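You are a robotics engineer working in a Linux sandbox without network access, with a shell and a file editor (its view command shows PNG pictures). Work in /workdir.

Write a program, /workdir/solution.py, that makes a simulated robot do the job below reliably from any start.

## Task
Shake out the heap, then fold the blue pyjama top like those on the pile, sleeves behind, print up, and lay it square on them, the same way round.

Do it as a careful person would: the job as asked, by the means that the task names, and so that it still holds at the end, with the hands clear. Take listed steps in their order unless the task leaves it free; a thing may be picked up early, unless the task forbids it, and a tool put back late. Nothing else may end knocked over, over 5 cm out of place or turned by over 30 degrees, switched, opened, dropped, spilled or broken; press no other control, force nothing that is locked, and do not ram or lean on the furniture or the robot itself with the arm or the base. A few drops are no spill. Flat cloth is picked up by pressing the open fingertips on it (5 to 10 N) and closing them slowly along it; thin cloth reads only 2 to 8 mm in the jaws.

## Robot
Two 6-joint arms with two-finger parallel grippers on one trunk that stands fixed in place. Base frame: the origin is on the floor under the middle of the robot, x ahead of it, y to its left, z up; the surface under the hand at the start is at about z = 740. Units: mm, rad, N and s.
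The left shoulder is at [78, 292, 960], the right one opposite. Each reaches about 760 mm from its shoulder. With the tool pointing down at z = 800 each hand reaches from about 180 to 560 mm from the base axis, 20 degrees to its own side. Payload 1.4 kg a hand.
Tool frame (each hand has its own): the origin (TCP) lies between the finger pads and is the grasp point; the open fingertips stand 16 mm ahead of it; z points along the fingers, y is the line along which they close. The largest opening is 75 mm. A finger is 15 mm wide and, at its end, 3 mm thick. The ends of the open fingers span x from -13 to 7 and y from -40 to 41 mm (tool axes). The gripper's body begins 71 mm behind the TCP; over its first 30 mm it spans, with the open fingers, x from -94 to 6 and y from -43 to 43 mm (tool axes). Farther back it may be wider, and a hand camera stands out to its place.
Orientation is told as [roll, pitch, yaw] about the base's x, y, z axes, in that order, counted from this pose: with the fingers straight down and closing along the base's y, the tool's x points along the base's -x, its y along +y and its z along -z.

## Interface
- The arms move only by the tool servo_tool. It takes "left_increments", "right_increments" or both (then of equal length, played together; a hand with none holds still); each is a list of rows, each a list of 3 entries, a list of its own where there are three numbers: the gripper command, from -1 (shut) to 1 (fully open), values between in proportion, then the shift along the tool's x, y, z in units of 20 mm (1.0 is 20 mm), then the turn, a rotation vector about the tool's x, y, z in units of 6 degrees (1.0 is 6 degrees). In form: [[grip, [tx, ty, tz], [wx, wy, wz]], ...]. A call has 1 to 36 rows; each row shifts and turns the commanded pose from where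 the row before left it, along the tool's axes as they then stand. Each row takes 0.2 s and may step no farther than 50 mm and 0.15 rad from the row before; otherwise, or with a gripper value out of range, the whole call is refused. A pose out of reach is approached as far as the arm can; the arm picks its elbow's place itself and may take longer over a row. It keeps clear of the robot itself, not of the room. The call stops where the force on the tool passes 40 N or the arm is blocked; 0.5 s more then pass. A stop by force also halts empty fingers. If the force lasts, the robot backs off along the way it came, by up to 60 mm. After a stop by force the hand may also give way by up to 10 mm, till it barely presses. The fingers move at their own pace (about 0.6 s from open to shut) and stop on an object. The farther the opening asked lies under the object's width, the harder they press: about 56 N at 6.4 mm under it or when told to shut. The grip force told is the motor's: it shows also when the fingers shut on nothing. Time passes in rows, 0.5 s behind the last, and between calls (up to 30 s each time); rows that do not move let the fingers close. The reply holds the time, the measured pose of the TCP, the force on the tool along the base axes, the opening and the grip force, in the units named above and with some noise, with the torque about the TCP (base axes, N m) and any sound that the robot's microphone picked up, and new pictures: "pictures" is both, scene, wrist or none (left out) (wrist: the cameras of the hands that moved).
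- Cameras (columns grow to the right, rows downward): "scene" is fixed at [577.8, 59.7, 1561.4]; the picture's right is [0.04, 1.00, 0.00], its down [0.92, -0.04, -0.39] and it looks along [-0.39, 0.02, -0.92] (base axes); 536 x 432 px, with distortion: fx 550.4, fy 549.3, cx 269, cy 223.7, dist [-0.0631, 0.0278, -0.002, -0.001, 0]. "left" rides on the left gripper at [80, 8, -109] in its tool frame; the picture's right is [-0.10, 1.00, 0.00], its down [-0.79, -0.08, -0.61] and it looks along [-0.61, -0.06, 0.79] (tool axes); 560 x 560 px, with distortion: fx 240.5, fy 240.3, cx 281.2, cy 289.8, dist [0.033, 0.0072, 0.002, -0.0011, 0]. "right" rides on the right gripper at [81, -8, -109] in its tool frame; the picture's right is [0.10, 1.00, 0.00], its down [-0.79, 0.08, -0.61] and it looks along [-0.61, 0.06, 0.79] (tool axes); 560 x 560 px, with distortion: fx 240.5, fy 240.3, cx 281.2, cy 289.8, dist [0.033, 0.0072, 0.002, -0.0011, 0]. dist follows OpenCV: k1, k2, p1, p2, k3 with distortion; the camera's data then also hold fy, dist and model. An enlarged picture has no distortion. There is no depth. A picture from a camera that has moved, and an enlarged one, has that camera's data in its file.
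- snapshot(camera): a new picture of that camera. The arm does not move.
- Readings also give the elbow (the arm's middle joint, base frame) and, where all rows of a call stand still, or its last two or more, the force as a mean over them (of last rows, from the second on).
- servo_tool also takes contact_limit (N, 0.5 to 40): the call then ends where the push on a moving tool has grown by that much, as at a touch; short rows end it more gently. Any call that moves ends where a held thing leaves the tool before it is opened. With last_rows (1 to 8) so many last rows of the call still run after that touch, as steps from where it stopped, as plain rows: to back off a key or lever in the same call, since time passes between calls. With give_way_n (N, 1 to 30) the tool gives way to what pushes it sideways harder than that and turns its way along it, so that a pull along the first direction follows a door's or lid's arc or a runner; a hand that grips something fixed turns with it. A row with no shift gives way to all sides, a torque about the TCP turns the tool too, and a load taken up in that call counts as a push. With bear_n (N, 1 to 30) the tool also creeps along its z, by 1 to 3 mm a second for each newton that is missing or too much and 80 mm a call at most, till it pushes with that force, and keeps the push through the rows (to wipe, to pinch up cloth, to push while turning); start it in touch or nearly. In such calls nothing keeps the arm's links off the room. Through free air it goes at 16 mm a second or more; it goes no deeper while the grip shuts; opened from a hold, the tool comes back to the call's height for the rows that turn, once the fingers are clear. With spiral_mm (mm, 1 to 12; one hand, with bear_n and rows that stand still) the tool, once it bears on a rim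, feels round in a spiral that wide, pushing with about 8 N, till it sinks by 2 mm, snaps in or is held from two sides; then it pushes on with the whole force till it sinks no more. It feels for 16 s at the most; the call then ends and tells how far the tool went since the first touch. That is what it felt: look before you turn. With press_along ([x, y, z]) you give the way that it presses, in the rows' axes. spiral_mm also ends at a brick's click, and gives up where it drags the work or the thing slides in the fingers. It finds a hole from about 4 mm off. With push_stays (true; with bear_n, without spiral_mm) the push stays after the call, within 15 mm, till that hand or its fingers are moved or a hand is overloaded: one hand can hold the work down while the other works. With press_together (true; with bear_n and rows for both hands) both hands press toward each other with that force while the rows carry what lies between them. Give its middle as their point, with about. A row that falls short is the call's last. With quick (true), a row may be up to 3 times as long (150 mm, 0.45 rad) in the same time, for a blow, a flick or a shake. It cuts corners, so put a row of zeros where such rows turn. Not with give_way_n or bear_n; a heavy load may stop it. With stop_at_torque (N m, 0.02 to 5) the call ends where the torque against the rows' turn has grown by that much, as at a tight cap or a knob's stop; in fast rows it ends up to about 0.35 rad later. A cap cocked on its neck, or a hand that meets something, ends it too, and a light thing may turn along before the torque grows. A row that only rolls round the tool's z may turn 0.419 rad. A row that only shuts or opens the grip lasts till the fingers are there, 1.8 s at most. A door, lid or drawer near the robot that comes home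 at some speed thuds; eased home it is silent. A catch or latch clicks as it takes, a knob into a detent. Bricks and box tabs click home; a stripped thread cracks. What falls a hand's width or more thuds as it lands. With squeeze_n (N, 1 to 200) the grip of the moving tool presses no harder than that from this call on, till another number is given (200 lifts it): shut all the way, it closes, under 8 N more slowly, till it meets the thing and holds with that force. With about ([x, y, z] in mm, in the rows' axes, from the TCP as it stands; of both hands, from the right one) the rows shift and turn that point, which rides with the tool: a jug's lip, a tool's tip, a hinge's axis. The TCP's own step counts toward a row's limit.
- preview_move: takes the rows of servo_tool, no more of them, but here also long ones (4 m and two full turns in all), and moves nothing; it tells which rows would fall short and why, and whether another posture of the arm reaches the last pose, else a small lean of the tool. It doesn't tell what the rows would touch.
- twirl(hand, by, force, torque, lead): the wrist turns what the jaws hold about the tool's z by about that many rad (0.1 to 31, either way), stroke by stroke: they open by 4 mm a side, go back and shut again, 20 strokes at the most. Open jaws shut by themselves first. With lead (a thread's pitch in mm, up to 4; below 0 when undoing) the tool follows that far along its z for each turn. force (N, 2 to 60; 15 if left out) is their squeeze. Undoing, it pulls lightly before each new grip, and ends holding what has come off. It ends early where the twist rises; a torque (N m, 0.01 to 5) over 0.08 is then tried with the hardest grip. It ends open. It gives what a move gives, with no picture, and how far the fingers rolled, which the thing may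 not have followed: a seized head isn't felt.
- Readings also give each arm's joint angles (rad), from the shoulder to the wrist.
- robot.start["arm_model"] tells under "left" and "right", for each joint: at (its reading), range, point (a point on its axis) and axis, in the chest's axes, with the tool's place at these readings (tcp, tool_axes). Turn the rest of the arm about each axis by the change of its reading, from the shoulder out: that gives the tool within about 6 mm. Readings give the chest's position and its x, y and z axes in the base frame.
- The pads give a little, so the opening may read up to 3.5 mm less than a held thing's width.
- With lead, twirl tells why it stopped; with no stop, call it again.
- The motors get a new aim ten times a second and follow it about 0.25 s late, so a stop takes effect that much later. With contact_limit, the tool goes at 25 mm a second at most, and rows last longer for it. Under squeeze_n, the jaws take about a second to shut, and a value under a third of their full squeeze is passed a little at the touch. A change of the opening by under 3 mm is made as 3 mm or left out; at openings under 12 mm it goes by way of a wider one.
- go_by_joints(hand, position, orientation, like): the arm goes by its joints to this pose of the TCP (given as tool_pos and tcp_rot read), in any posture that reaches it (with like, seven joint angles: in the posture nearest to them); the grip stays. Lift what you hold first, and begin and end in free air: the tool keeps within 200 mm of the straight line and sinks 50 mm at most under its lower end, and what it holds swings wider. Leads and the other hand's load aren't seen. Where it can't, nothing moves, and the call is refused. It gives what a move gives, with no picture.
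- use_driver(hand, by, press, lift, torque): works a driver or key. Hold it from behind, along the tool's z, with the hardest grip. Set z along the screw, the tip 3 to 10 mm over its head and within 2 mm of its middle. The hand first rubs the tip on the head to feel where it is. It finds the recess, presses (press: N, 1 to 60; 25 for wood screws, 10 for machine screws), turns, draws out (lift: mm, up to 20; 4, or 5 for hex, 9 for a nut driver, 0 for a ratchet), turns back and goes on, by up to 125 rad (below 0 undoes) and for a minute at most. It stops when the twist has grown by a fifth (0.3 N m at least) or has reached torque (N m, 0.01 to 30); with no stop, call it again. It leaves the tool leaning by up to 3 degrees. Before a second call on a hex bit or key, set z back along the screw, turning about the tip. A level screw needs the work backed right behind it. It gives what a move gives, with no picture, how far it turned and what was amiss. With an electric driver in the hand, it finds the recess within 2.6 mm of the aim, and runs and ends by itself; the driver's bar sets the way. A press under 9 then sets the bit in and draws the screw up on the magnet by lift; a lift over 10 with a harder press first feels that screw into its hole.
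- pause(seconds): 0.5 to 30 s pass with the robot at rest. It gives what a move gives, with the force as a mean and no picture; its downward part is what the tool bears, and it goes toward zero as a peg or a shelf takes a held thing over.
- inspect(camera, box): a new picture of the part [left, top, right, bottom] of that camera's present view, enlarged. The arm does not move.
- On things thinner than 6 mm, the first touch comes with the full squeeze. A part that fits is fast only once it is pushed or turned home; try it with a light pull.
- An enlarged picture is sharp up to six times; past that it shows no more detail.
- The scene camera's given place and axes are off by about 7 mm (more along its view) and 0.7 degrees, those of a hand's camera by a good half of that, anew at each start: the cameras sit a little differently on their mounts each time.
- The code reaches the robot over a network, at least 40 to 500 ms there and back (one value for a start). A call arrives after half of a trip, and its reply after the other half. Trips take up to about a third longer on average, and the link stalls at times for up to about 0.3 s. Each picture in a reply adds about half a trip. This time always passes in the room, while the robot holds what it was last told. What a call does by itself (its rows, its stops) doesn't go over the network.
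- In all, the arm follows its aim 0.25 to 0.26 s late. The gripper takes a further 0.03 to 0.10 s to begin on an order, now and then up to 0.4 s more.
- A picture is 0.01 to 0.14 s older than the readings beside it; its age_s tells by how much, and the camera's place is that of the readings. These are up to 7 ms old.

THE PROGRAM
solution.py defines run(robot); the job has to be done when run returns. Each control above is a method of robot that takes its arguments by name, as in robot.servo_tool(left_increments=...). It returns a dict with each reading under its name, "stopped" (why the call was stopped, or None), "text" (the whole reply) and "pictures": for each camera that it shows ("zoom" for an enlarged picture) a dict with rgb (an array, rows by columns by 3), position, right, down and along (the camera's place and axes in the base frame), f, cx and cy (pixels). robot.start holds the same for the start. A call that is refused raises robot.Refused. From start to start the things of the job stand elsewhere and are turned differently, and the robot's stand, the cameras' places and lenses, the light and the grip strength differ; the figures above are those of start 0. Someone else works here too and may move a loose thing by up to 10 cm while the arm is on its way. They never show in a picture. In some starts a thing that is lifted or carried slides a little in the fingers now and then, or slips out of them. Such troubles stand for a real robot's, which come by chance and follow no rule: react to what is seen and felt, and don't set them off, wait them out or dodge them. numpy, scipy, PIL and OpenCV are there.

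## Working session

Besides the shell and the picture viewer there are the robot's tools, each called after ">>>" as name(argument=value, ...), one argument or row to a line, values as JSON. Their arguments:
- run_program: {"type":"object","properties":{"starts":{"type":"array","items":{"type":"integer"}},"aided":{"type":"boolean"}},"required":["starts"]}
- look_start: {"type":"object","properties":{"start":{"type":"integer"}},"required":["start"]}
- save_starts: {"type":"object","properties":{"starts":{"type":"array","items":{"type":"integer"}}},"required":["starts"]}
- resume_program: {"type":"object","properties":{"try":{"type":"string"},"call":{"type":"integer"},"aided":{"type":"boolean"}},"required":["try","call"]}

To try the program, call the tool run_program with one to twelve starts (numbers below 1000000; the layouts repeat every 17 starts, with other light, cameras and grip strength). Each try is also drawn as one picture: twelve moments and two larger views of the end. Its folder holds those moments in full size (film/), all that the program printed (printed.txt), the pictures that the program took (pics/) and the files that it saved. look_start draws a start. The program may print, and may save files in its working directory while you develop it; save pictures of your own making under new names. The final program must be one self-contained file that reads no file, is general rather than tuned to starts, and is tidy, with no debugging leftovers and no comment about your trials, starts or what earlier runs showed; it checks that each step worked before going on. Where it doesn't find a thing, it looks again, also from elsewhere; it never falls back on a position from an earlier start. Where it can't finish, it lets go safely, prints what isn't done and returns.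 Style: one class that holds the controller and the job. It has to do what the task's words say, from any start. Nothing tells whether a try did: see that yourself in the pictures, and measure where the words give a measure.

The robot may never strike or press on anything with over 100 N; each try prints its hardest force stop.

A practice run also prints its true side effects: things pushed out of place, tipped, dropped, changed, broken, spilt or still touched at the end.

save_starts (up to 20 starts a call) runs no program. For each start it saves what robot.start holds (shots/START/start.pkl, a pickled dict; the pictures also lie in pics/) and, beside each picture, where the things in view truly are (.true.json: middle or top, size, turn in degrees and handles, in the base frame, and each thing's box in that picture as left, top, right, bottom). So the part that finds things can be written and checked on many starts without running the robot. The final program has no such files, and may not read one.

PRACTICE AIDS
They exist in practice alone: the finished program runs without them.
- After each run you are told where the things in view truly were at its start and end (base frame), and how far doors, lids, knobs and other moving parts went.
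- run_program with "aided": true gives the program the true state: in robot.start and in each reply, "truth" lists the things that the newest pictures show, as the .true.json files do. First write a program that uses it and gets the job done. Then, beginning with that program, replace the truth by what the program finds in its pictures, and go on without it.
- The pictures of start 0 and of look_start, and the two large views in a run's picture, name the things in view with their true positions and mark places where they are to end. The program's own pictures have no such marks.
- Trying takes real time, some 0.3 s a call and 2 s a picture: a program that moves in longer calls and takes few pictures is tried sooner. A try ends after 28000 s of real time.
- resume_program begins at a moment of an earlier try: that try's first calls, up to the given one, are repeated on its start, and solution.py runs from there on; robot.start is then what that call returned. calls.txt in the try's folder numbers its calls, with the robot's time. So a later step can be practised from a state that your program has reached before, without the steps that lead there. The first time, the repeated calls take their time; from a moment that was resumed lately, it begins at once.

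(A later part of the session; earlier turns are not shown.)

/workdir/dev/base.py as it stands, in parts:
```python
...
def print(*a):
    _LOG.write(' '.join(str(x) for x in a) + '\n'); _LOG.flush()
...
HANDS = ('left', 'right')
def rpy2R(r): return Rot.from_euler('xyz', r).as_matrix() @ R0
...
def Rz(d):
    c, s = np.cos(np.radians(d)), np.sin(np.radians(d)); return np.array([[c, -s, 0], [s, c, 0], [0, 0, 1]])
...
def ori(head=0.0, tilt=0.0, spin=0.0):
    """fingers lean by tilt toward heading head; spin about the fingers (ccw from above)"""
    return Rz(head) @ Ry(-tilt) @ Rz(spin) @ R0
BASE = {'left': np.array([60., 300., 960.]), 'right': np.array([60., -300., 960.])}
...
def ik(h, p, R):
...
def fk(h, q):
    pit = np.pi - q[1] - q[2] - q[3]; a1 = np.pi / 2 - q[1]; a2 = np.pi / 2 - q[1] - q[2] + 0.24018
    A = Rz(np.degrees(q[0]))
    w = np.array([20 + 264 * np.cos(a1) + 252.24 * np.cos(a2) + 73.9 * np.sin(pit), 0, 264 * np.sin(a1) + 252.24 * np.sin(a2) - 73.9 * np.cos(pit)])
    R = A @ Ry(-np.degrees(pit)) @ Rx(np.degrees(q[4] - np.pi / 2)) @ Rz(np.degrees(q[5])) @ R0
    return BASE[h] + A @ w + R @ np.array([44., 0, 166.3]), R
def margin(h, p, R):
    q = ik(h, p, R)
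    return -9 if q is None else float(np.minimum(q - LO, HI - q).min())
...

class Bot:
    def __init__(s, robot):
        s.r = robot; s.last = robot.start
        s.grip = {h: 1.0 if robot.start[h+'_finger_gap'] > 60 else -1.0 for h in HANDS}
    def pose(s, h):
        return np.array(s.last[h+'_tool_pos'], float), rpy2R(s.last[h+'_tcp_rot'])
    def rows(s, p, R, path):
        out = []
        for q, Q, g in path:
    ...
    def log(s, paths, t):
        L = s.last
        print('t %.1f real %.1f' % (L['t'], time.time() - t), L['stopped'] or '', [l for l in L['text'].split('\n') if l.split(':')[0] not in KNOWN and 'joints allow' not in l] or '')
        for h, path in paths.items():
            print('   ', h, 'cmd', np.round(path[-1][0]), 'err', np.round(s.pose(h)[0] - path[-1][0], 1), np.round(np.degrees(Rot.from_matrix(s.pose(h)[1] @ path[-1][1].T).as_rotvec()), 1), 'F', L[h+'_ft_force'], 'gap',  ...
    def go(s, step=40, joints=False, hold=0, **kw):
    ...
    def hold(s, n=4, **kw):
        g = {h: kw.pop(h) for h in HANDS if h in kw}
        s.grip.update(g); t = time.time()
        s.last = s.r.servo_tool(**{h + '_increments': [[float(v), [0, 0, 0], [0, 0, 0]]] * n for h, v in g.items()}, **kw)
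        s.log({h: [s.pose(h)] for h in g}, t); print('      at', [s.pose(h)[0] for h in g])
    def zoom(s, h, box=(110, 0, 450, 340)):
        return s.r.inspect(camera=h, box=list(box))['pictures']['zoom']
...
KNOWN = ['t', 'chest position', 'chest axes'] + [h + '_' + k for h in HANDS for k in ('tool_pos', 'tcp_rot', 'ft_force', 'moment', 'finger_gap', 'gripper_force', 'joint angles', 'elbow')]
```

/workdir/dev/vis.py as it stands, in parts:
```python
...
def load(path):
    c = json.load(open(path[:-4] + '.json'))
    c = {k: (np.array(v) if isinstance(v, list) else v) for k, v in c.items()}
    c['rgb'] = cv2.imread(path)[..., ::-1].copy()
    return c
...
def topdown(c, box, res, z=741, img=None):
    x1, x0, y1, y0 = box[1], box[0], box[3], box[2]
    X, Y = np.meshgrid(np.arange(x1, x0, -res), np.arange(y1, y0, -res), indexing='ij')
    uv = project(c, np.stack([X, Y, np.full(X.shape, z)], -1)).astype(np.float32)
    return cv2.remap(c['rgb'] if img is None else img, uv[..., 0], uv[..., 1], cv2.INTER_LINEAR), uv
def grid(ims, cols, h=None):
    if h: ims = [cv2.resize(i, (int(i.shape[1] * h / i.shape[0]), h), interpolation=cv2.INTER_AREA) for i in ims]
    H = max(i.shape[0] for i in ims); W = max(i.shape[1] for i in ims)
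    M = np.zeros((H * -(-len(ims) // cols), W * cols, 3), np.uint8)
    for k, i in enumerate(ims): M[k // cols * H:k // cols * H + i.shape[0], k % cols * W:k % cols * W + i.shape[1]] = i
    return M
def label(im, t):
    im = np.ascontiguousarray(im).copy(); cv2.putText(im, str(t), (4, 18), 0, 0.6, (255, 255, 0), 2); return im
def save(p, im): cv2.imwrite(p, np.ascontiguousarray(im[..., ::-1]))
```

```bash
cd /workdir; cat runs/005_start4/log.txt | cut -c1-250; python3 - <<'E'
import sys; sys.path.insert(0,'dev')
from vis import *
fs=sorted(glob.glob('runs/005_start4/pics/*.png')); print([os.path.basename(f) for f in fs])
sel=[f for f in fs if 'zoom' in f]+fs[-5:]
save('tmp/a.png',grid([label(load(f)['rgb'],os.path.basename(f)) for f in sel],4,h=480))
E
```

```text
t 3.2 real 2.8  
    left cmd [ 346.  135. 1020.] err [-0.1 -0.4 -2.4] [-0.1  1.3  0.8] F [0.8, 0.7, 0.4] gap 74.9
    right cmd [ 313. -512. 1000.] err [-0.8  0.5 -2.4] [ 0.3  0.6 -0.6] F [4.1, -2.7, 2.7] gap 74.9
   T {'name': 'blue pyjama top', 'centre': [475.0, 56.0, 771.0], 'top_z': 849.0, 'own_corners': [[398.0, 42.0, 741.0], [470.0, 58.0, 742.0], [536.0, -40.0, 741.0], [414.0, 126.0, 741.0]], 'lies_open': 0.21, 'neck': [562.0, 40.0, 745.0]}
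   T {'name': 'folded orange pyjama top', 'centre': [423.0, -600.0, 771.0], 'size': [189.0, 229.0, 21.0], 'yaw': -116.0, 'tilt': 0, 'foot_top_z': [761.0, 782.0]}
   T {'name': 'folded green pyjama top', 'centre': [421.0, -591.0, 750.0], 'size': [189.0, 229.0, 21.0], 'yaw': -118.0, 'tilt': 0, 'foot_top_z': [738.0, 762.0]}
t 5.5 real 2.1  ["right hand out of reach, approached as far as the arm can: row 6 (row 6: the arm would meet the robot's body; short by 10.0 mm and 0.017 rad)"]
    left cmd [475.  56. 900.] err [-2.2  1.9  9.4] [-0.3 -1.  -0.4] F [-7.1, 3.7, -0.9] gap 74.9
    right cmd [ 259. -467.  850.] err [ 8.2 -7.8  9.2] [ 0.9  0.8 -0. ] F [0.4, -1.5, 1.9] gap 74.9
t 8.5 real 1.5  ["right hand out of reach, approached as far as the arm can: row 10 (row 10: the arm would meet the robot's body; short by 9.0 mm and 0.035 rad)"]
    right cmd [ 200. -150. 1000.] err [ 47.8 -25.8 -31.3] [ -2.7   2.4 -12.1] F [2.7, -2.5, -3.9] gap 74.9
t 10.1 real 3.9  
    left cmd [475.  56. 800.] err [ 6.  -4.2  6.4] [-0.4 -1.2 -0.4] F [-0.6, 0.7, 2.3] gap 74.9
t 13.3 real 15.0  ['left_mean force: [-2.15, 1.21, 1.23]', 'right_mean force: [1.77, -0.95, -2.27]']
    left cmd [480.  52. 802.] err [0. 0. 0.] [0. 0. 0.] F [-1.5, 1.1, 0.8] gap 7.7
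      at [array([479.9,  52.2, 802.4])]
t 15.0 real 10.3  
    left cmd [ 460.   56. 1000.] err [  1.5   0.7 -19. ] [ 1.2  2.  -0.1] F [-0.6, 0.2, -3.9] gap 7.3
   T {'name': 'blue pyjama top', 'centre': [457.0, 46.0, 900.0], 'top_z': 1006.0, 'own_corners': [[416.0, 22.0, 831.0], [446.0, 57.0, 877.0], [530.0, -27.0, 854.0], [376.0, 28.0, 746.0]], 'lies_open': 0.13, 'neck': [533.0, 37.0, 822.0]}
t 16.9 real 11.4  
    left cmd [ 450.   56. 1200.] err [-4.9  0.8 -3.2] [0.5 0.9 0. ] F [2.5, 0.4, -2.1] gap 7.3
   T {'name': 'blue pyjama top', 'centre': [458.0, 34.0, 1125.0], 'top_z': 1237.0, 'own_corners': [[430.0, 0.0, 1047.0], [457.0, 39.0, 1095.0], [533.0, -54.0, 1121.0], [391.0, 20.0, 945.0]], 'lies_open': 0.12, 'neck': [527.0, -9.0, 1066.0]}
t 18.9 real 11.1  
    left cmd [ 450.   56. 1400.] err [-7.3  4.2  4.8] [-0.3 -0.4  0.2] F [1.8, -0.5, 2.2] gap 7.3
   T {'name': 'blue pyjama top', 'centre': [459.0, 30.0, 1352.0], 'top_z': 1470.0, 'own_corners': [[436.0, -16.0, 1275.0], [493.0, 26.0, 1341.0], [470.0, -65.0, 1370.0], [416.0, 32.0, 1142.0]], 'lies_open': 0.11, 'neck': [510.0, -41.0, 1327.0]}
['000_left.png', '000_right.png', '000_scene.png', '001_left.png', '001_right.png', '002_zoom.png', '003_zoom.png', '004_left.png', '004_right.png', '006_zoom.png', '008_left.png', '009_left.png', '011_left.png', '011_scene.png', '012_left.png', '012_scene.png', '013_left.png', '013_scene.png', '014_right.png']
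```

View /workdir/tmp/a.png

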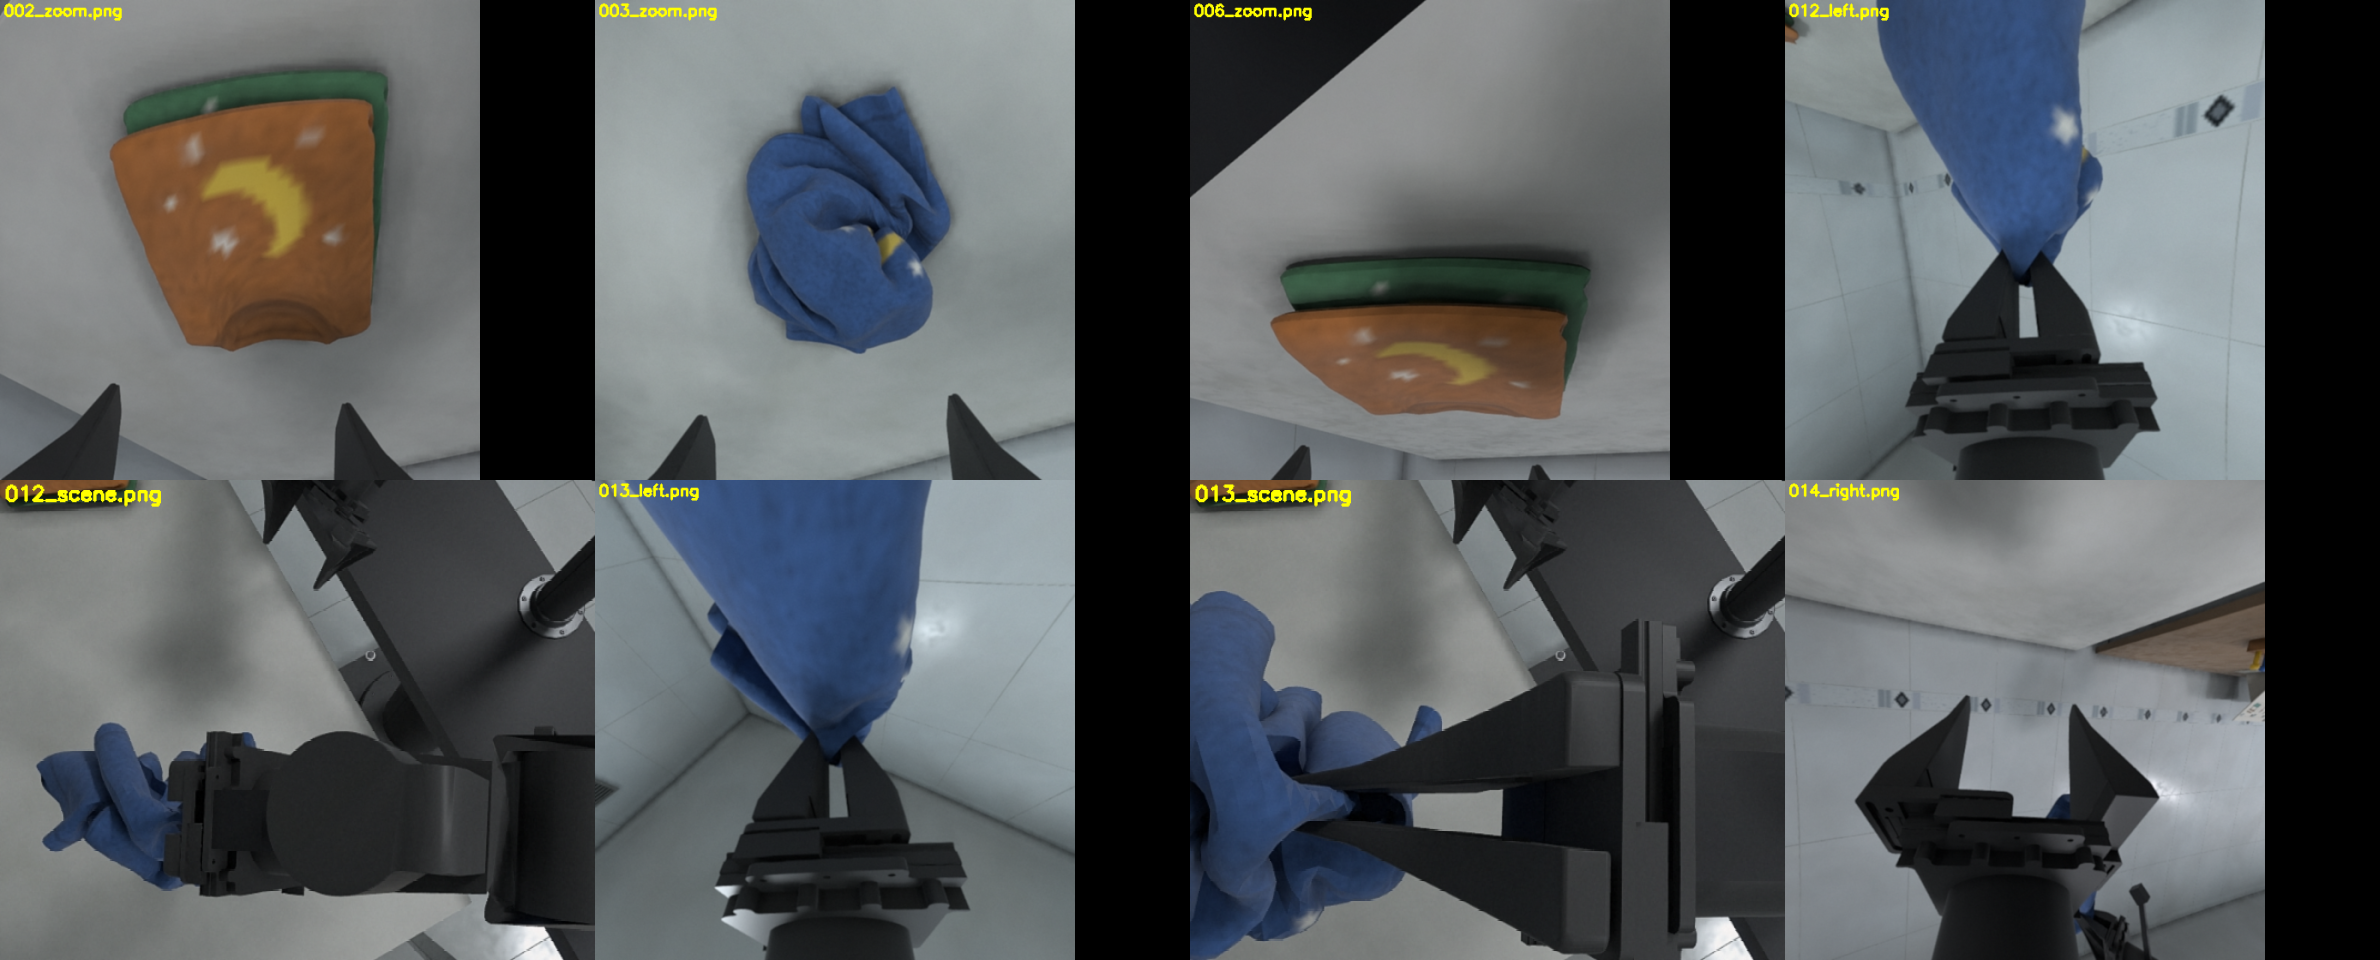

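```bash
cd /workdir; which gcc g++ cc clang rustc; python3 -c "import numba" ; pip list 2>/dev/null | head -40
cat dev/base.py > solution.py; cat >> solution.py <<'E'

def run(robot):
    b = Bot(robot)
    T = robot.start['truth'][0]; C = np.array(T['own_corners']); cR, cL = C[2], C[3]
    ax = (cL - cR)[:2]; ax /= np.linalg.norm(ax); ang = np.degrees(np.arctan2(ax[1], ax[0]))
    print('ang', ang)
    b.go(right=([400, -200, 850], ori(0, 0)), left=([380, 300, 850], ori(0, 0)), hold=3)
    for k in range(6):
        r = robot.servo_tool(right_increments=[[1, [0, 0.05, 0], [0, 0, 0]]], left_increments=[[1, [0, 0, 0], [0, 0, 0]]]); print(r['t'], r['right_tool_pos'], r['left_tool_pos'])
    b.last = r
    b.go(right=([400, -200, 775], ori(0, 0)), step=25, hold=2)
    b.hold(8, right=1, bear_n=7); print(b.last['text'])
    b.hold(3, right=1)
    b.hold(3, right=1)
    b.go(right=([400, -200, 850], ori(0, 0)), step=40, hold=2)
    b.go(right=([cR[0] - 50, cR[1] - 30, 930], ori(40, 10)), left=([cL[0] - 50, cL[1] + 120, 930], ori(-40, 10)), hold=2, pictures='both')
    b.zoom('right', (150, 40, 410, 300)); b.zoom('left', (150, 40, 410, 300))
E
```

```text
which: no gcc in (/usr/local/sbin:/usr/local/bin:/usr/sbin:/usr/bin:/sbin:/bin)
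which: no g++ in (/usr/local/sbin:/usr/local/bin:/usr/sbin:/usr/bin:/sbin:/bin)
which: no cc in (/usr/local/sbin:/usr/local/bin:/usr/sbin:/usr/bin:/sbin:/bin)
which: no clang in (/usr/local/sbin:/usr/local/bin:/usr/sbin:/usr/bin:/sbin:/bin)
which: no rustc in (/usr/local/sbin:/usr/local/bin:/usr/sbin:/usr/bin:/sbin:/bin)
Traceback (most recent call last):
  File "<string>", line 1, in <module>
    import numba
ModuleNotFoundError: No module named 'numba'
```

>>> run_program(
  starts=[5,0,10,13],
  aided=true,
)

```text
start 5: the program ran to its end; ended at 21 s after 15 calls; force stops 0; side effects: none; picture: runs/006_start5/film.png
truly, at the start (base frame, mm): blue pyjama top middle [436.0, 78.0, 771.0], its own corners (two of the hem, then the upper outer ends) [[358.0, 70.0, 741.0], [431.0, 80.0, 742.0], [488.0, -23.0, 741.0], [381.0, 153.0, 741.0]], the middle of its top edge [521.0, 55.0, 745.0], 20% lying open
truly, at the end (base frame, mm): blue pyjama top middle [436.0, 78.0, 771.0], its own corners (two of the hem, then the upper outer ends) [[358.0, 70.0, 741.0], [431.0, 80.0, 742.0], [488.0, -23.0, 741.0], [381.0, 153.0, 741.0]], the middle of its top edge [521.0, 55.0, 745.0], 20% lying open

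start 0: the program ran to its end; ended at 21 s after 15 calls; force stops 0; side effects: none; picture: runs/006_start0/film.png
truly, at the start (base frame, mm): blue pyjama top middle [461.0, 95.0, 771.0], its own corners (two of the hem, then the upper outer ends) [[383.0, 87.0, 741.0], [456.0, 97.0, 742.0], [514.0, -6.0, 741.0], [406.0, 169.0, 741.0]], the middle of its top edge [546.0, 72.0, 745.0], 20% lying open
truly, at the end (base frame, mm): blue pyjama top middle [461.0, 95.0, 771.0], its own corners (two of the hem, then the upper outer ends) [[383.0, 87.0, 741.0], [456.0, 97.0, 742.0], [514.0, -6.0, 741.0], [406.0, 169.0, 741.0]], the middle of its top edge [546.0, 72.0, 745.0], 20% lying open

start 10: the program ran to its end; ended at 19 s after 15 calls; force stops 0; side effects: none; picture: runs/006_start10/film.png
truly, at the start (base frame, mm): blue pyjama top middle [433.0, 95.0, 771.0], its own corners (two of the hem, then the upper outer ends) [[355.0, 85.0, 741.0], [427.0, 97.0, 742.0], [487.0, -5.0, 741.0], [376.0, 168.0, 741.0]], the middle of its top edge [519.0, 74.0, 745.0], 20% lying open
truly, at the end (base frame, mm): blue pyjama top middle [433.0, 95.0, 771.0], its own corners (two of the hem, then the upper outer ends) [[355.0, 85.0, 741.0], [427.0, 97.0, 742.0], [487.0, -5.0, 741.0], [376.0, 168.0, 741.0]], the middle of its top edge [519.0, 74.0, 745.0], 20% lying open

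start 13: the program ran to its end; ended at 20 s after 15 calls; force stops 0; side effects: none; picture: runs/006_start13/film.png
truly, at the start (base frame, mm): blue pyjama top middle [455.0, 94.0, 771.0], its own corners (two of the hem, then the upper outer ends) [[377.0, 92.0, 741.0], [450.0, 96.0, 742.0], [499.0, -11.0, 741.0], [407.0, 173.0, 741.0]], the middle of its top edge [538.0, 63.0, 745.0], 21% lying open
truly, at the end (base frame, mm): blue pyjama top middle [455.0, 94.0, 771.0], its own corners (two of the hem, then the upper outer ends) [[377.0, 92.0, 741.0], [450.0, 96.0, 742.0], [499.0, -11.0, 741.0], [407.0, 173.0, 741.0]], the middle of its top edge [538.0, 63.0, 745.0], 21% lying open
```

```bash
cd /workdir; ls -l --time-style=full-iso runs/006*/log.txt runs/006*/film.png; cat runs/006_start5/log.txt | cut -c1-250 | grep -v 'joint\|elbow\|chest'; python3 - <<'E'
import sys; sys.path.insert(0,'dev')
from vis import *
fs=sorted(glob.glob('runs/006_start5/pics/*zoom.png'))+sorted(glob.glob('runs/006_start0/pics/*zoom.png'))
save('tmp/a.png',grid([label(load(f)['rgb'],os.path.basename(f)) for f in fs],4,h=480))
E
```

```text
-rw-r--r-- 1 agent agent 748584 1970-01-01 00:00:00.000000000 +0000 runs/006_start0/film.png
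-rw-r--r-- 1 agent agent   2845 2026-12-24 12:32:31.880695568 +0000 runs/006_start0/log.txt
-rw-r--r-- 1 agent agent 708742 1970-01-01 00:00:00.000000000 +0000 runs/006_start10/film.png
-rw-r--r-- 1 agent agent   2838 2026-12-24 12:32:30.824695568 +0000 runs/006_start10/log.txt
-rw-r--r-- 1 agent agent 720661 1970-01-01 00:00:00.000000000 +0000 runs/006_start13/film.png
-rw-r--r-- 1 agent agent   2816 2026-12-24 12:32:31.592695568 +0000 runs/006_start13/log.txt
-rw-r--r-- 1 agent agent 727022 1970-01-01 00:00:00.000000000 +0000 runs/006_start5/film.png
-rw-r--r-- 1 agent agent   2823 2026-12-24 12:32:31.348695568 +0000 runs/006_start5/log.txt
ang 121.29769984188023
t 2.5 real 1.2  ['left_mean force: [-1.44, -0.32, 1.09]', 'right_mean force: [-6.94, -1.5, -0.62]']
    left cmd [380. 300. 850.] err [-2.6 -1.4  2.9] [ 0.5 -0.2 -0.1] F [-1.7, -0.3, 0.8] gap 74.9
    right cmd [ 400. -200.  850.] err [-2.9 -1.8  0.6] [-0.4 -0.1 -0.2] F [-4.4, -0.1, 0.0] gap 74.9
3.5 [397.1, -201.5, 850.1] [377.4, 298.6, 852.9]
4.5 [398.6, -200.5, 850.4] [377.4, 298.7, 852.8]
5.4 [400.6, -199.4, 851.7] [376.6, 298.7, 852.0]
6.4 [400.6, -199.0, 851.7] [376.7, 298.7, 851.9]
7.4 [401.4, -198.2, 851.8] [376.7, 298.8, 851.9]
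8.3 [401.3, -197.5, 851.9] [376.7, 298.8, 851.9]
t 10.3 real 1.0  ['left_mean force: [-2.11, -0.53, 0.7]', 'right_mean force: [0.42, 0.4, 2.37]']
    right cmd [ 400. -200.  775.] err [1.9 3.9 5.3] [ 0.  -0.7  0.1] F [0.3, 0.5, 2.1] gap 74.9
t 12.7 real 1.2  ['left_mean force: [-2.21, -0.64, 0.54]', 'right_mean force: [-0.78, -0.28, 3.3]']
    right cmd [ 402. -196.  757.] err [0. 0. 0.] [0. 0. 0.] F [0.4, -1.1, 3.2] gap 74.9
      at [array([ 401.6, -195.6,  756.8])]
t: 12.7
left_tool_pos: [376.8, 298.9, 851.9]
left_tcp_rot: [0.007, 0.0, 0.0]
left_ft_force: [-2.6, -0.9, 0.4]
left_mean force: [-2.21, -0.64, 0.54]
left_moment: [0.05, 0.04, 0.03]
left_finger_gap: 74.9
left_gripper_force: 0.1
right_tool_pos: [401.6, -195.6, 756.8]
right_tcp_rot: [0.0, -0.01, 0.002]
right_ft_force: [0.4, -1.1, 3.2]
right_mean force: [-0.78, -0.28, 3.3]
right_moment: [-0.12, 0.01, 0.05]
right_finger_gap: 74.9
right_gripper_force: 0.1
t 14.1 real 1.0  ['left_mean force: [-2.03, -0.59, 0.42]', 'right_mean force: [-0.25, -0.31, 4.11]']
    right cmd [ 402. -196.  757.] err [0. 0. 0.] [0. 0. 0.] F [0.0, -0.1, 3.6] gap 74.9
      at [array([ 401.7, -195.6,  756.8])]
t 15.4 real 0.6  ['left_mean force: [-1.98, -0.32, 0.68]', 'right_mean force: [-0.18, -0.21, 4.28]']
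    right cmd [ 402. -196.  757.] err [0. 0. 0.] [0. 0. 0.] F [0.9, 0.6, 4.5] gap 74.9
      at [array([ 401.7, -195.6,  756.8])]
t 17.2 real 0.8  ['left_mean force: [-1.83, -0.76, 0.8]', 'right_mean force: [-0.7, 0.85, -1.98]']
    right cmd [ 400. -200.  850.] err [ -6.2   0.4 -15.1] [-0.4  1.6 -0.2] F [-0.9, 0.4, -1.7] gap 74.9
t 19.6 real 3.1  ['left_mean force: [4.29, 0.49, 0.69]', 'right_mean force: [-7.18, -4.77, -2.38]']
    left cmd [331. 273. 930.] err [ 7.8  4.1 -3.3] [-0.2 -0.4  0.9] F [4.7, 0.0, -0.4] gap 74.9
    right cmd [438. -53. 930.] err [ 3.1 -4.1 13.5] [ 0.6 -1.1 -0.9] F [-5.4, -3.6, -2.9] gap 74.9
```

View /workdir/tmp/a.png

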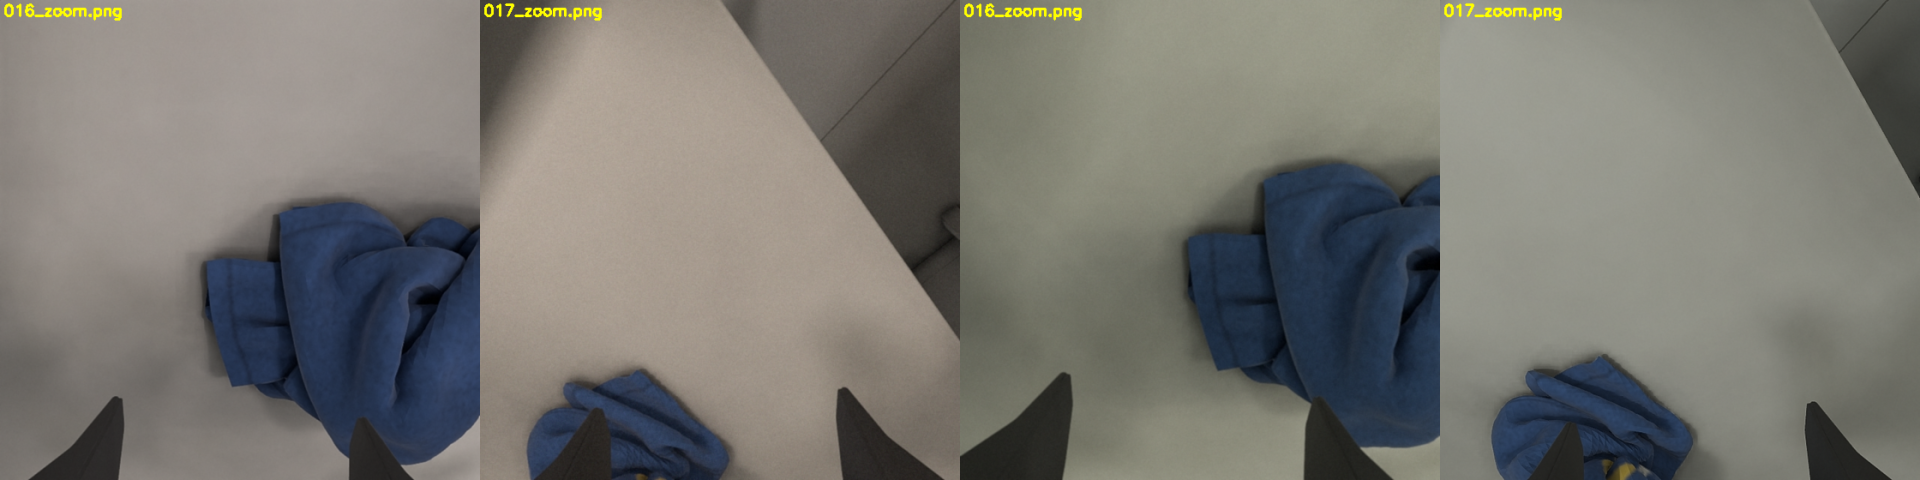

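```bash
cd /workdir; python3 - <<'E'
import sys; sys.path.insert(0,'dev')
from vis import *
out=[]
for f,s in [('runs/003_start0/pics/004_zoom.png',0),('runs/005_start4/pics/003_zoom.png',4),('shots/8/pics/000_scene.png',8),('shots/14/pics/000_scene.png',14)]:
    c=load(f); T=json.load(open(f'shots/{s}/pics/000_scene.true.json'))['things'][0]
    cx,cy,_=T['centre']; box=(cx-150,cx+150,cy-150,cy+150); res=0.6
    im,_=topdown(c,box,res,z=745); im=np.clip(im*1.5,0,255).astype(np.uint8).copy()
    for n,p in zip(['h0','h1','c2','c3','n'],T['own_corners']+[T['neck']]):
        q=(int((box[3]-p[1])/res),int((box[1]-p[0])/res)); cv2.circle(im,q,4,(255,0,0),-1); cv2.putText(im,n,q,0,0.6,(255,255,0),1)
    out.append(im)
save('tmp/a.png',grid(out,4))
E
```

```text
(no output)
```

View /workdir/tmp/a.png

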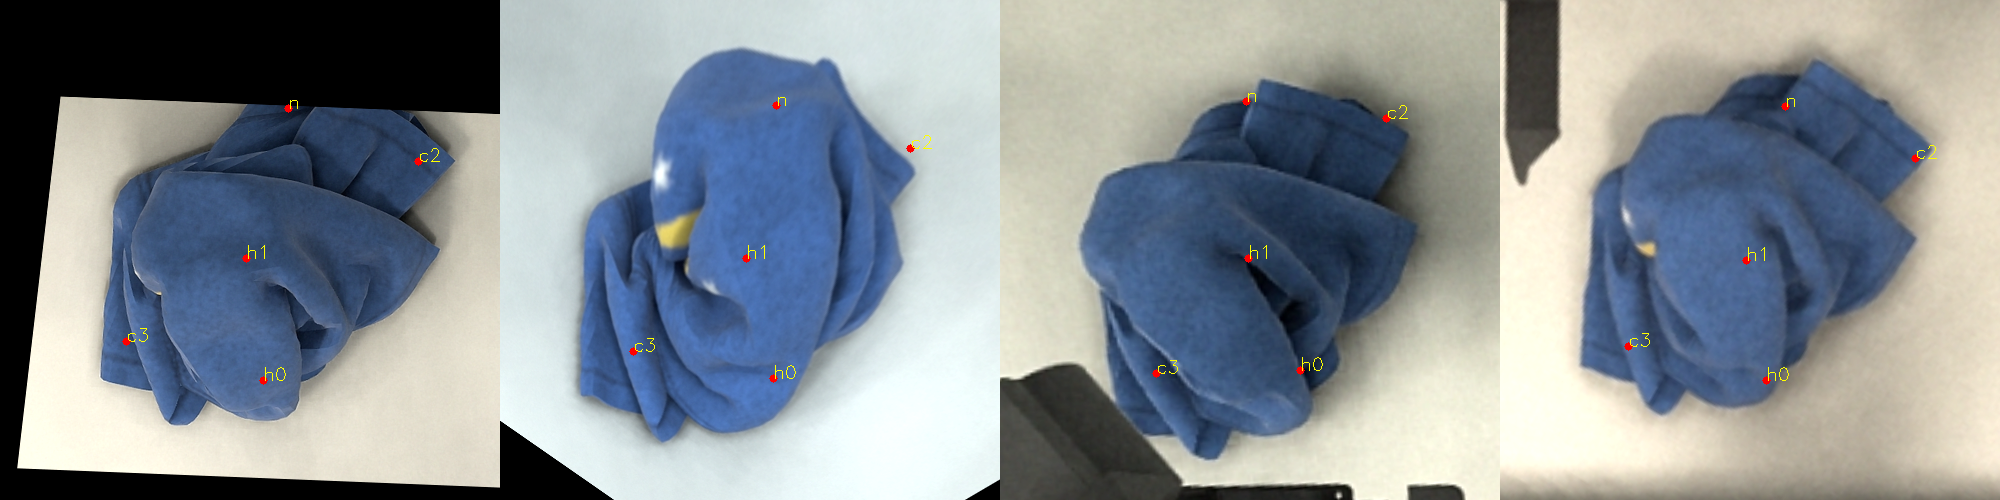

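```bash
cd /workdir; python3 - <<'E'
s=open('dev/base.py').read()
i=s.index('class Bot:')
s=s[:i]+'''KNOWN = ['t', 'chest position', 'chest axes'] + [h + '_' + k for h in HANDS for k in ('tool_pos', 'tcp_rot', 'ft_force', 'moment', 'finger_gap', 'gripper_force', 'joint angles', 'elbow', 'mean force')]
def unit(a): return np.array([np.cos(np.radians(a)), np.sin(np.radians(a))])
def angle(v): return np.degrees(np.arctan2(v[1], v[0]))
def wrap(a, p=360): return (a + p / 2) % p - p / 2
def P3(xy, z): return np.array([xy[0], xy[1], z], float)
def azim(h, p): return angle(np.asarray(p)[:2] - BASE[h][:2])
def lean(h, p, head, t0=0, m=0.06):
    for t in range(int(t0), 131, 2):
        if margin(h, p, ori(head, t)) > m: return np.array(p, float), ori(head, t)
    print('NO POSE', h, p, head); return np.array(p, float), ori(head, t0)
def gap(mm): return mm / 37.5 - 1
class Bot:
    def __init__(s, robot):
        s.r = robot; s.last = robot.start
        s.grip = {h: 1.0 if robot.start[h+'_finger_gap'] > 60 else -1.0 if robot.start[h+'_gripper_force'] > 3 else gap(robot.start[h+'_finger_gap']) for h in HANDS}
        s.cmd = {h: s.pose(h) for h in HANDS}
    def pose(s, h):
        return np.array(s.last[h+'_tool_pos'], float), rpy2R(s.last[h+'_tcp_rot'])
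    def rows(s, p, R, path):
        out = []
        for q, Q, g in path:
            out.append([float(g), (R.T @ (q - p) / 20).tolist(), (Rot.from_matrix(R.T @ Q).as_rotvec() / np.radians(6)).tolist()])
            p, R = q, Q
        return out
    def play(s, paths, **kw):
        n = len(next(iter(paths.values())))
        if n > 36:
            s.play({h: p[:n // 2] for h, p in paths.items()}, **{k: v for k, v in kw.items() if k != 'pictures'})
            return s.play({h: p[n // 2:] for h, p in paths.items()}, **kw)
        args = {h+'_increments': s.rows(*s.cmd[h], path) for h, path in paths.items()}
        t = time.time()
        s.last = s.r.servo_tool(**args, **kw)
        s.log(paths, t)
        for h, path in paths.items():
            s.cmd[h] = path[-1][:2]; s.grip[h] = path[-1][2]
            if s.last['stopped'] or 'out of reach' in s.last['text']: s.cmd[h] = s.pose(h)
        return s.last
    def log(s, paths, t):
        L = s.last
        print('t %.1f real %.1f' % (L['t'], time.time() - t), L['stopped'] or '', [l for l in L['text'].split('\\n') if l.split(':')[0] not in KNOWN and 'joints allow' not in l] or '')
        for h, path in paths.items():
            print('   ', h, 'cmd', np.round(path[-1][0]), 'err', np.round(s.pose(h)[0] - path[-1][0], 1), np.round(np.degrees(Rot.from_matrix(s.pose(h)[1] @ path[-1][1].T).as_rotvec()), 1), 'F', L[h+'_ft_force'], 'gap', L[h+'_finger_gap'])
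    def path(s, ways, step=40, joints=False, turn=0.14):
        """ways: {hand: [pose, ...]} equal lengths"""
        out = {h: [] for h in ways}; cur = {h: s.cmd[h] for h in ways}
        for k in range(len(next(iter(ways.values())))):
            n = 1
            while True:
                seg = {}; ok = True
                for h in ways:
                    p, R = cur[h]; q, Q = ways[h][k][:2]; q = np.array(q, float)
                    g = ways[h][k][2] if len(ways[h][k]) > 2 else s.grip[h]
                    if joints:
                        a, b = ik(h, p, R), ik(h, q, Q)
                        seg[h] = [fk(h, a + (b - a) * i / n) + (g,) for i in range(1, n + 1)]
                    else:
                        rv = Rot.from_matrix(R.T @ Q).as_rotvec()
                        seg[h] = [(p + (q - p) * i / n, R @ Rot.from_rotvec(rv * i / n).as_matrix(), g) for i in range(1, n + 1)]
                    for g, t, w in s.rows(p, R, seg[h]):
                        if np.linalg.norm(t) * 20 > step or np.linalg.norm(w) * np.radians(6) > turn: ok = False
                if ok: break
                n += 1
            for h in ways: out[h] += seg[h]; cur[h] = seg[h][-1][:2]
        return out
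    def go(s, step=45, joints=False, hold=0, **kw):
        ways = {h: kw.pop(h) for h in HANDS if h in kw}
        ways = {h: w if isinstance(w, list) else [w] for h, w in ways.items()}
        paths = s.path(ways, step, joints, 0.42 if kw.get('quick') else 0.14)
        return s.play({h: p + [p[-1]] * hold for h, p in paths.items()}, **kw)
    def jaws(s, n=1, **kw):
        g = {h: kw.pop(h) for h in HANDS if h in kw}
        return s.play({h: [s.cmd[h] + (v,)] * n for h, v in g.items()}, **kw)
    def pinch(s, hands, force=6, n=8, **kw):
        s.play({h: [s.cmd[h] + (s.grip[h],)] * 4 + [s.cmd[h] + (v,) for v in np.linspace(s.grip[h], -1, n + 1)[1:]] for h in hands}, bear_n=force, **kw)
        for h in hands:
            p, R = s.pose(h); c, C = s.cmd[h]; z = C[:, 2]
            s.cmd[h] = (c + z * ((p - c) @ z + 12), C)
    def zoom(s, h, box=(110, 0, 450, 340)):
        return s.r.inspect(camera=h, box=list(box))['pictures']['zoom']
    def T(s):
        return next((t for t in s.last.get('truth', []) if t['name'].startswith('blue')), None)
    def truth(s):
        t = s.T()
        if t: print('   T open', t.get('lies_open'), 'c', t['centre'], 'top', t.get('top_z'), 'own', np.array(t['own_corners']).astype(int).tolist(), 'neck', t['neck'])
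CENTRES = [(461,95),(393,-330),(428,15),(360,139),(475,56),(436,78),(521,175),(496,72),(493,34),(443,264),(433,95),(452,57),(547,114),(455,94),(373,100),(399,142),(383,-106)]
def layout(robot):
    c = robot.start['truth'][0]['centre'][:2]
    return int(np.argmin(np.linalg.norm(np.array(CENTRES) - c, axis=1)))
def heap_frame(T):
    C = np.array(T['own_corners'])[:, :2]; a = angle(C[3] - C[2]) - 121.7
    return lambda x, y: np.array(T['centre'][:2]) + Rz(a)[:2, :2] @ (np.array([x, y]) - [461, 95]), a
'''
open('dev/base.py','w').write(s)
E
cat dev/base.py > solution.py; cat >> solution.py <<'E'

def shake(b, hands, d, n=3):
    d = np.array(d, float)
    b.play({h: [(b.cmd[h][0] + k * d, b.cmd[h][1], -1) for k in [1, 0] * n] for h in hands}, quick=True, pictures='scene'); b.truth()

def run(robot):
    b = Bot(robot); L = layout(robot); F, a = heap_frame(b.T()); print(L, a)
    pR, pL = F(528, 10), F(398, 176)
    hR, hL = a + 50, a - 100
    if L in (0, 5, 10, 13):
        gR = lean('right', P3(pR, 765), hR, 10); gL = lean('left', P3(pL, 765), hL if L in (0, 5) else a - 10, 10)
        up = lambda g, d: (g[0] - d * g[1][:, 2], g[1])
        b.grip = dict(left=gap(45), right=gap(55))
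        b.go(right=up(gR, 110), left=up(gL, 110), hold=2, pictures='both')
        b.go(right=gR, left=gL, step=30, pictures='both')
        b.pinch(HANDS, pictures='both')
        b.go(right=(gR[0] + [0, -30, 100], gR[1]), left=(gL[0] + [0, 30, 100], gL[1]), pictures='both'); b.truth()
        for w, z, t in [(200, 1000, 40), (300, 1150, 60), (340, 1150, 60), (380, 1150, 60)]:
            b.go(right=([430, -w, z], ori(15, t)), left=([430, w, z], ori(-15, t)), pictures='scene', contact_limit=None); b.truth()
            if w == 300: shake(b, HANDS, [0, 0, 100])
        shake(b, HANDS, [0, 0, 100])
        b.go(right=([650, -380, 950], ori(15, 60)), left=([650, 380, 950], ori(-15, 60)), pictures='scene'); b.truth()
        b.go(right=([300, -380, 800], ori(15, 20)), left=([300, 380, 800], ori(-15, 20)), pictures='both'); b.truth()
    else:
        if L in (4, 11):
            h = 'right'; g = lean('right', P3(pR, 765), hR, 10); b.grip[h] = gap(55)
        else:
            h = 'right'; g = lean('right', P3(F(461, 95), 815), 40, 10)
        b.go(left=([330, 400, 1000], ori(-50, 60)), right=(g[0] - 110 * g[1][:, 2], g[1]), hold=2)
        b.go(right=g, step=30, pictures='wrist')
        if L in (4, 11): b.pinch([h])
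        else: b.jaws(2, right=-1)
        b.go(right=[(g[0] + [0, 0, 150], ori(40, 30)), ([480, -100, 1300], ori(25, 90))], pictures='both'); b.truth()
        shake(b, [h], [0, 0, -130] if L in (4, 8) else [0, 130, 0], 4)
        robot.snapshot(camera='left')
        shake(b, [h], [0, 0, -130] if L in (4, 8) else [0, 130, 0], 4)
        robot.snapshot(camera='left')
E
sed -i 's/, contact_limit=None//' solution.py
```

```text
(no output)
```

>>> run_program(
  starts=[0,5,10,13,4,11,8,14],
  aided=true,
)

```text
start 0: the program ran to its end; ended at 37 s after 12 calls; force stops 0; side effects: pyjama top is still touched; picture: runs/007_start0/film.png
truly, at the start (base frame, mm): blue pyjama top middle [461.0, 95.0, 771.0], its own corners (two of the hem, then the upper outer ends) [[383.0, 87.0, 741.0], [456.0, 97.0, 742.0], [514.0, -6.0, 741.0], [406.0, 169.0, 741.0]], the middle of its top edge [546.0, 72.0, 745.0], 20% lying open
truly, at the end (base frame, mm): blue pyjama top middle [279.0, -10.0, 781.0], its own corners (two of the hem, then the upper outer ends) [[354.0, 104.0, 742.0], [299.0, -155.0, 742.0], [262.0, -279.0, 806.0], [282.0, 272.0, 798.0]], the middle of its top edge [236.0, -1.0, 764.0], 40% lying open; folded green pyjama top middle [518.0, -520.0, 750.0], turned -97.0 degrees; folded orange pyjama top middle [519.0, -519.0, 771.0], turned -94.0 degrees

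start 5: the program ran to its end; ended at 36 s after 12 calls; force stops 0; side effects: pyjama top is still touched; picture: runs/007_start5/film.png
truly, at the start (base frame, mm): blue pyjama top middle [436.0, 78.0, 771.0], its own corners (two of the hem, then the upper outer ends) [[358.0, 70.0, 741.0], [431.0, 80.0, 742.0], [488.0, -23.0, 741.0], [381.0, 153.0, 741.0]], the middle of its top edge [521.0, 55.0, 745.0], 20% lying open
truly, at the end (base frame, mm): blue pyjama top middle [305.0, -18.0, 778.0], its own corners (two of the hem, then the upper outer ends) [[436.0, 126.0, 742.0], [421.0, -185.0, 743.0], [268.0, -279.0, 780.0], [294.0, 259.0, 795.0]], the middle of its top edge [279.0, -12.0, 751.0], 44% lying open; folded green pyjama top middle [339.0, -686.0, 750.0], turned -102.0 degrees; folded orange pyjama top middle [341.0, -684.0, 771.0], turned -100.0 degrees

start 10: the program ran to its end; ended at 26 s after 12 calls; force stops 0; side effects: pyjama top is still touched; picture: runs/007_start10/film.png
truly, at the start (base frame, mm): blue pyjama top middle [433.0, 95.0, 771.0], its own corners (two of the hem, then the upper outer ends) [[355.0, 85.0, 741.0], [427.0, 97.0, 742.0], [487.0, -5.0, 741.0], [376.0, 168.0, 741.0]], the middle of its top edge [519.0, 74.0, 745.0], 20% lying open
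truly, at the end (base frame, mm): blue pyjama top middle [296.0, -26.0, 780.0], its own corners (two of the hem, then the upper outer ends) [[437.0, 100.0, 742.0], [382.0, -197.0, 742.0], [258.0, -270.0, 794.0], [285.0, 256.0, 801.0]], the middle of its top edge [256.0, -15.0, 761.0], 45% lying open

start 13: the program ran to its end; ended at 35 s after 12 calls; force stops 0; side effects: pyjama top is still touched; picture: runs/007_start13/film.png
truly, at the start (base frame, mm): blue pyjama top middle [455.0, 94.0, 771.0], its own corners (two of the hem, then the upper outer ends) [[377.0, 92.0, 741.0], [450.0, 96.0, 742.0], [499.0, -11.0, 741.0], [407.0, 173.0, 741.0]], the middle of its top edge [538.0, 63.0, 745.0], 21% lying open
truly, at the end (base frame, mm): blue pyjama top middle [450.0, -379.0, 771.0], its own corners (two of the hem, then the upper outer ends) [[321.0, -413.0, 742.0], [545.0, -346.0, 764.0], [295.0, -390.0, 795.0], [448.0, -319.0, 741.0]], the middle of its top edge [522.0, -435.0, 804.0], 20% lying open; folded green pyjama top middle [498.0, -611.0, 750.0], turned -70.0 degrees; folded orange pyjama top middle [501.0, -613.0, 771.0], turned -68.0 degrees

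start 4: the program ran to its end; ended at 15 s after 8 calls; force stops 0; side effects: pyjama top is still touched; picture: runs/007_start4/film.png
truly, at the start (base frame, mm): blue pyjama top middle [475.0, 56.0, 771.0], its own corners (two of the hem, then the upper outer ends) [[398.0, 42.0, 741.0], [470.0, 58.0, 742.0], [536.0, -40.0, 741.0], [414.0, 126.0, 741.0]], the middle of its top edge [562.0, 40.0, 745.0], 21% lying open
truly, at the end (base frame, mm): blue pyjama top middle [482.0, -84.0, 1083.0], its own corners (two of the hem, then the upper outer ends) [[462.0, -116.0, 873.0], [519.0, -98.0, 1036.0], [510.0, -102.0, 1280.0], [494.0, -33.0, 875.0]], the middle of its top edge [514.0, -122.0, 1080.0], 8% lying open

start 11: the program ran to its end; ended at 18 s after 8 calls; force stops 0; side effects: pyjama top is still touched; picture: runs/007_start11/film.png
truly, at the start (base frame, mm): blue pyjama top middle [452.0, 57.0, 771.0], its own corners (two of the hem, then the upper outer ends) [[374.0, 61.0, 741.0], [447.0, 60.0, 742.0], [489.0, -50.0, 741.0], [409.0, 140.0, 741.0]], the middle of its top edge [533.0, 22.0, 745.0], 21% lying open
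truly, at the end (base frame, mm): blue pyjama top middle [489.0, -126.0, 1088.0], its own corners (two of the hem, then the upper outer ends) [[498.0, -225.0, 891.0], [528.0, -174.0, 1048.0], [490.0, -113.0, 1267.0], [473.0, -110.0, 871.0]], the middle of its top edge [542.0, -162.0, 1100.0], 10% lying open

start 8: the program ran to its end; ended at 19 s after 8 calls; force stops 0; side effects: pyjama top is still touched; picture: runs/007_start8/film.png
truly, at the start (base frame, mm): blue pyjama top middle [493.0, 34.0, 771.0], its own corners (two of the hem, then the upper outer ends) [[421.0, 4.0, 741.0], [488.0, 35.0, 742.0], [572.0, -48.0, 741.0], [419.0, 90.0, 741.0]], the middle of its top edge [582.0, 36.0, 745.0], 21% lying open
truly, at the end (base frame, mm): blue pyjama top middle [519.0, -73.0, 1173.0], its own corners (two of the hem, then the upper outer ends) [[518.0, -121.0, 1102.0], [522.0, -89.0, 1170.0], [571.0, -100.0, 1078.0], [465.0, -61.0, 1006.0]], the middle of its top edge [518.0, -41.0, 1057.0], 10% lying open

start 14: the program ran to its end; ended at 15 s after 8 calls; force stops 0; side effects: pyjama top is still touched; picture: runs/007_start14/film.png
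truly, at the start (base frame, mm): blue pyjama top middle [373.0, 100.0, 771.0], its own corners (two of the hem, then the upper outer ends) [[295.0, 90.0, 741.0], [367.0, 102.0, 742.0], [428.0, 1.0, 741.0], [315.0, 173.0, 741.0]], the middle of its top edge [459.0, 79.0, 745.0], 20% lying open
truly, at the end (base frame, mm): blue pyjama top middle [500.0, -96.0, 1191.0], its own corners (two of the hem, then the upper outer ends) [[522.0, -143.0, 1110.0], [546.0, -114.0, 1180.0], [569.0, -116.0, 1102.0], [511.0, -143.0, 1035.0]], the middle of its top edge [492.0, -95.0, 1088.0], 11% lying open
```

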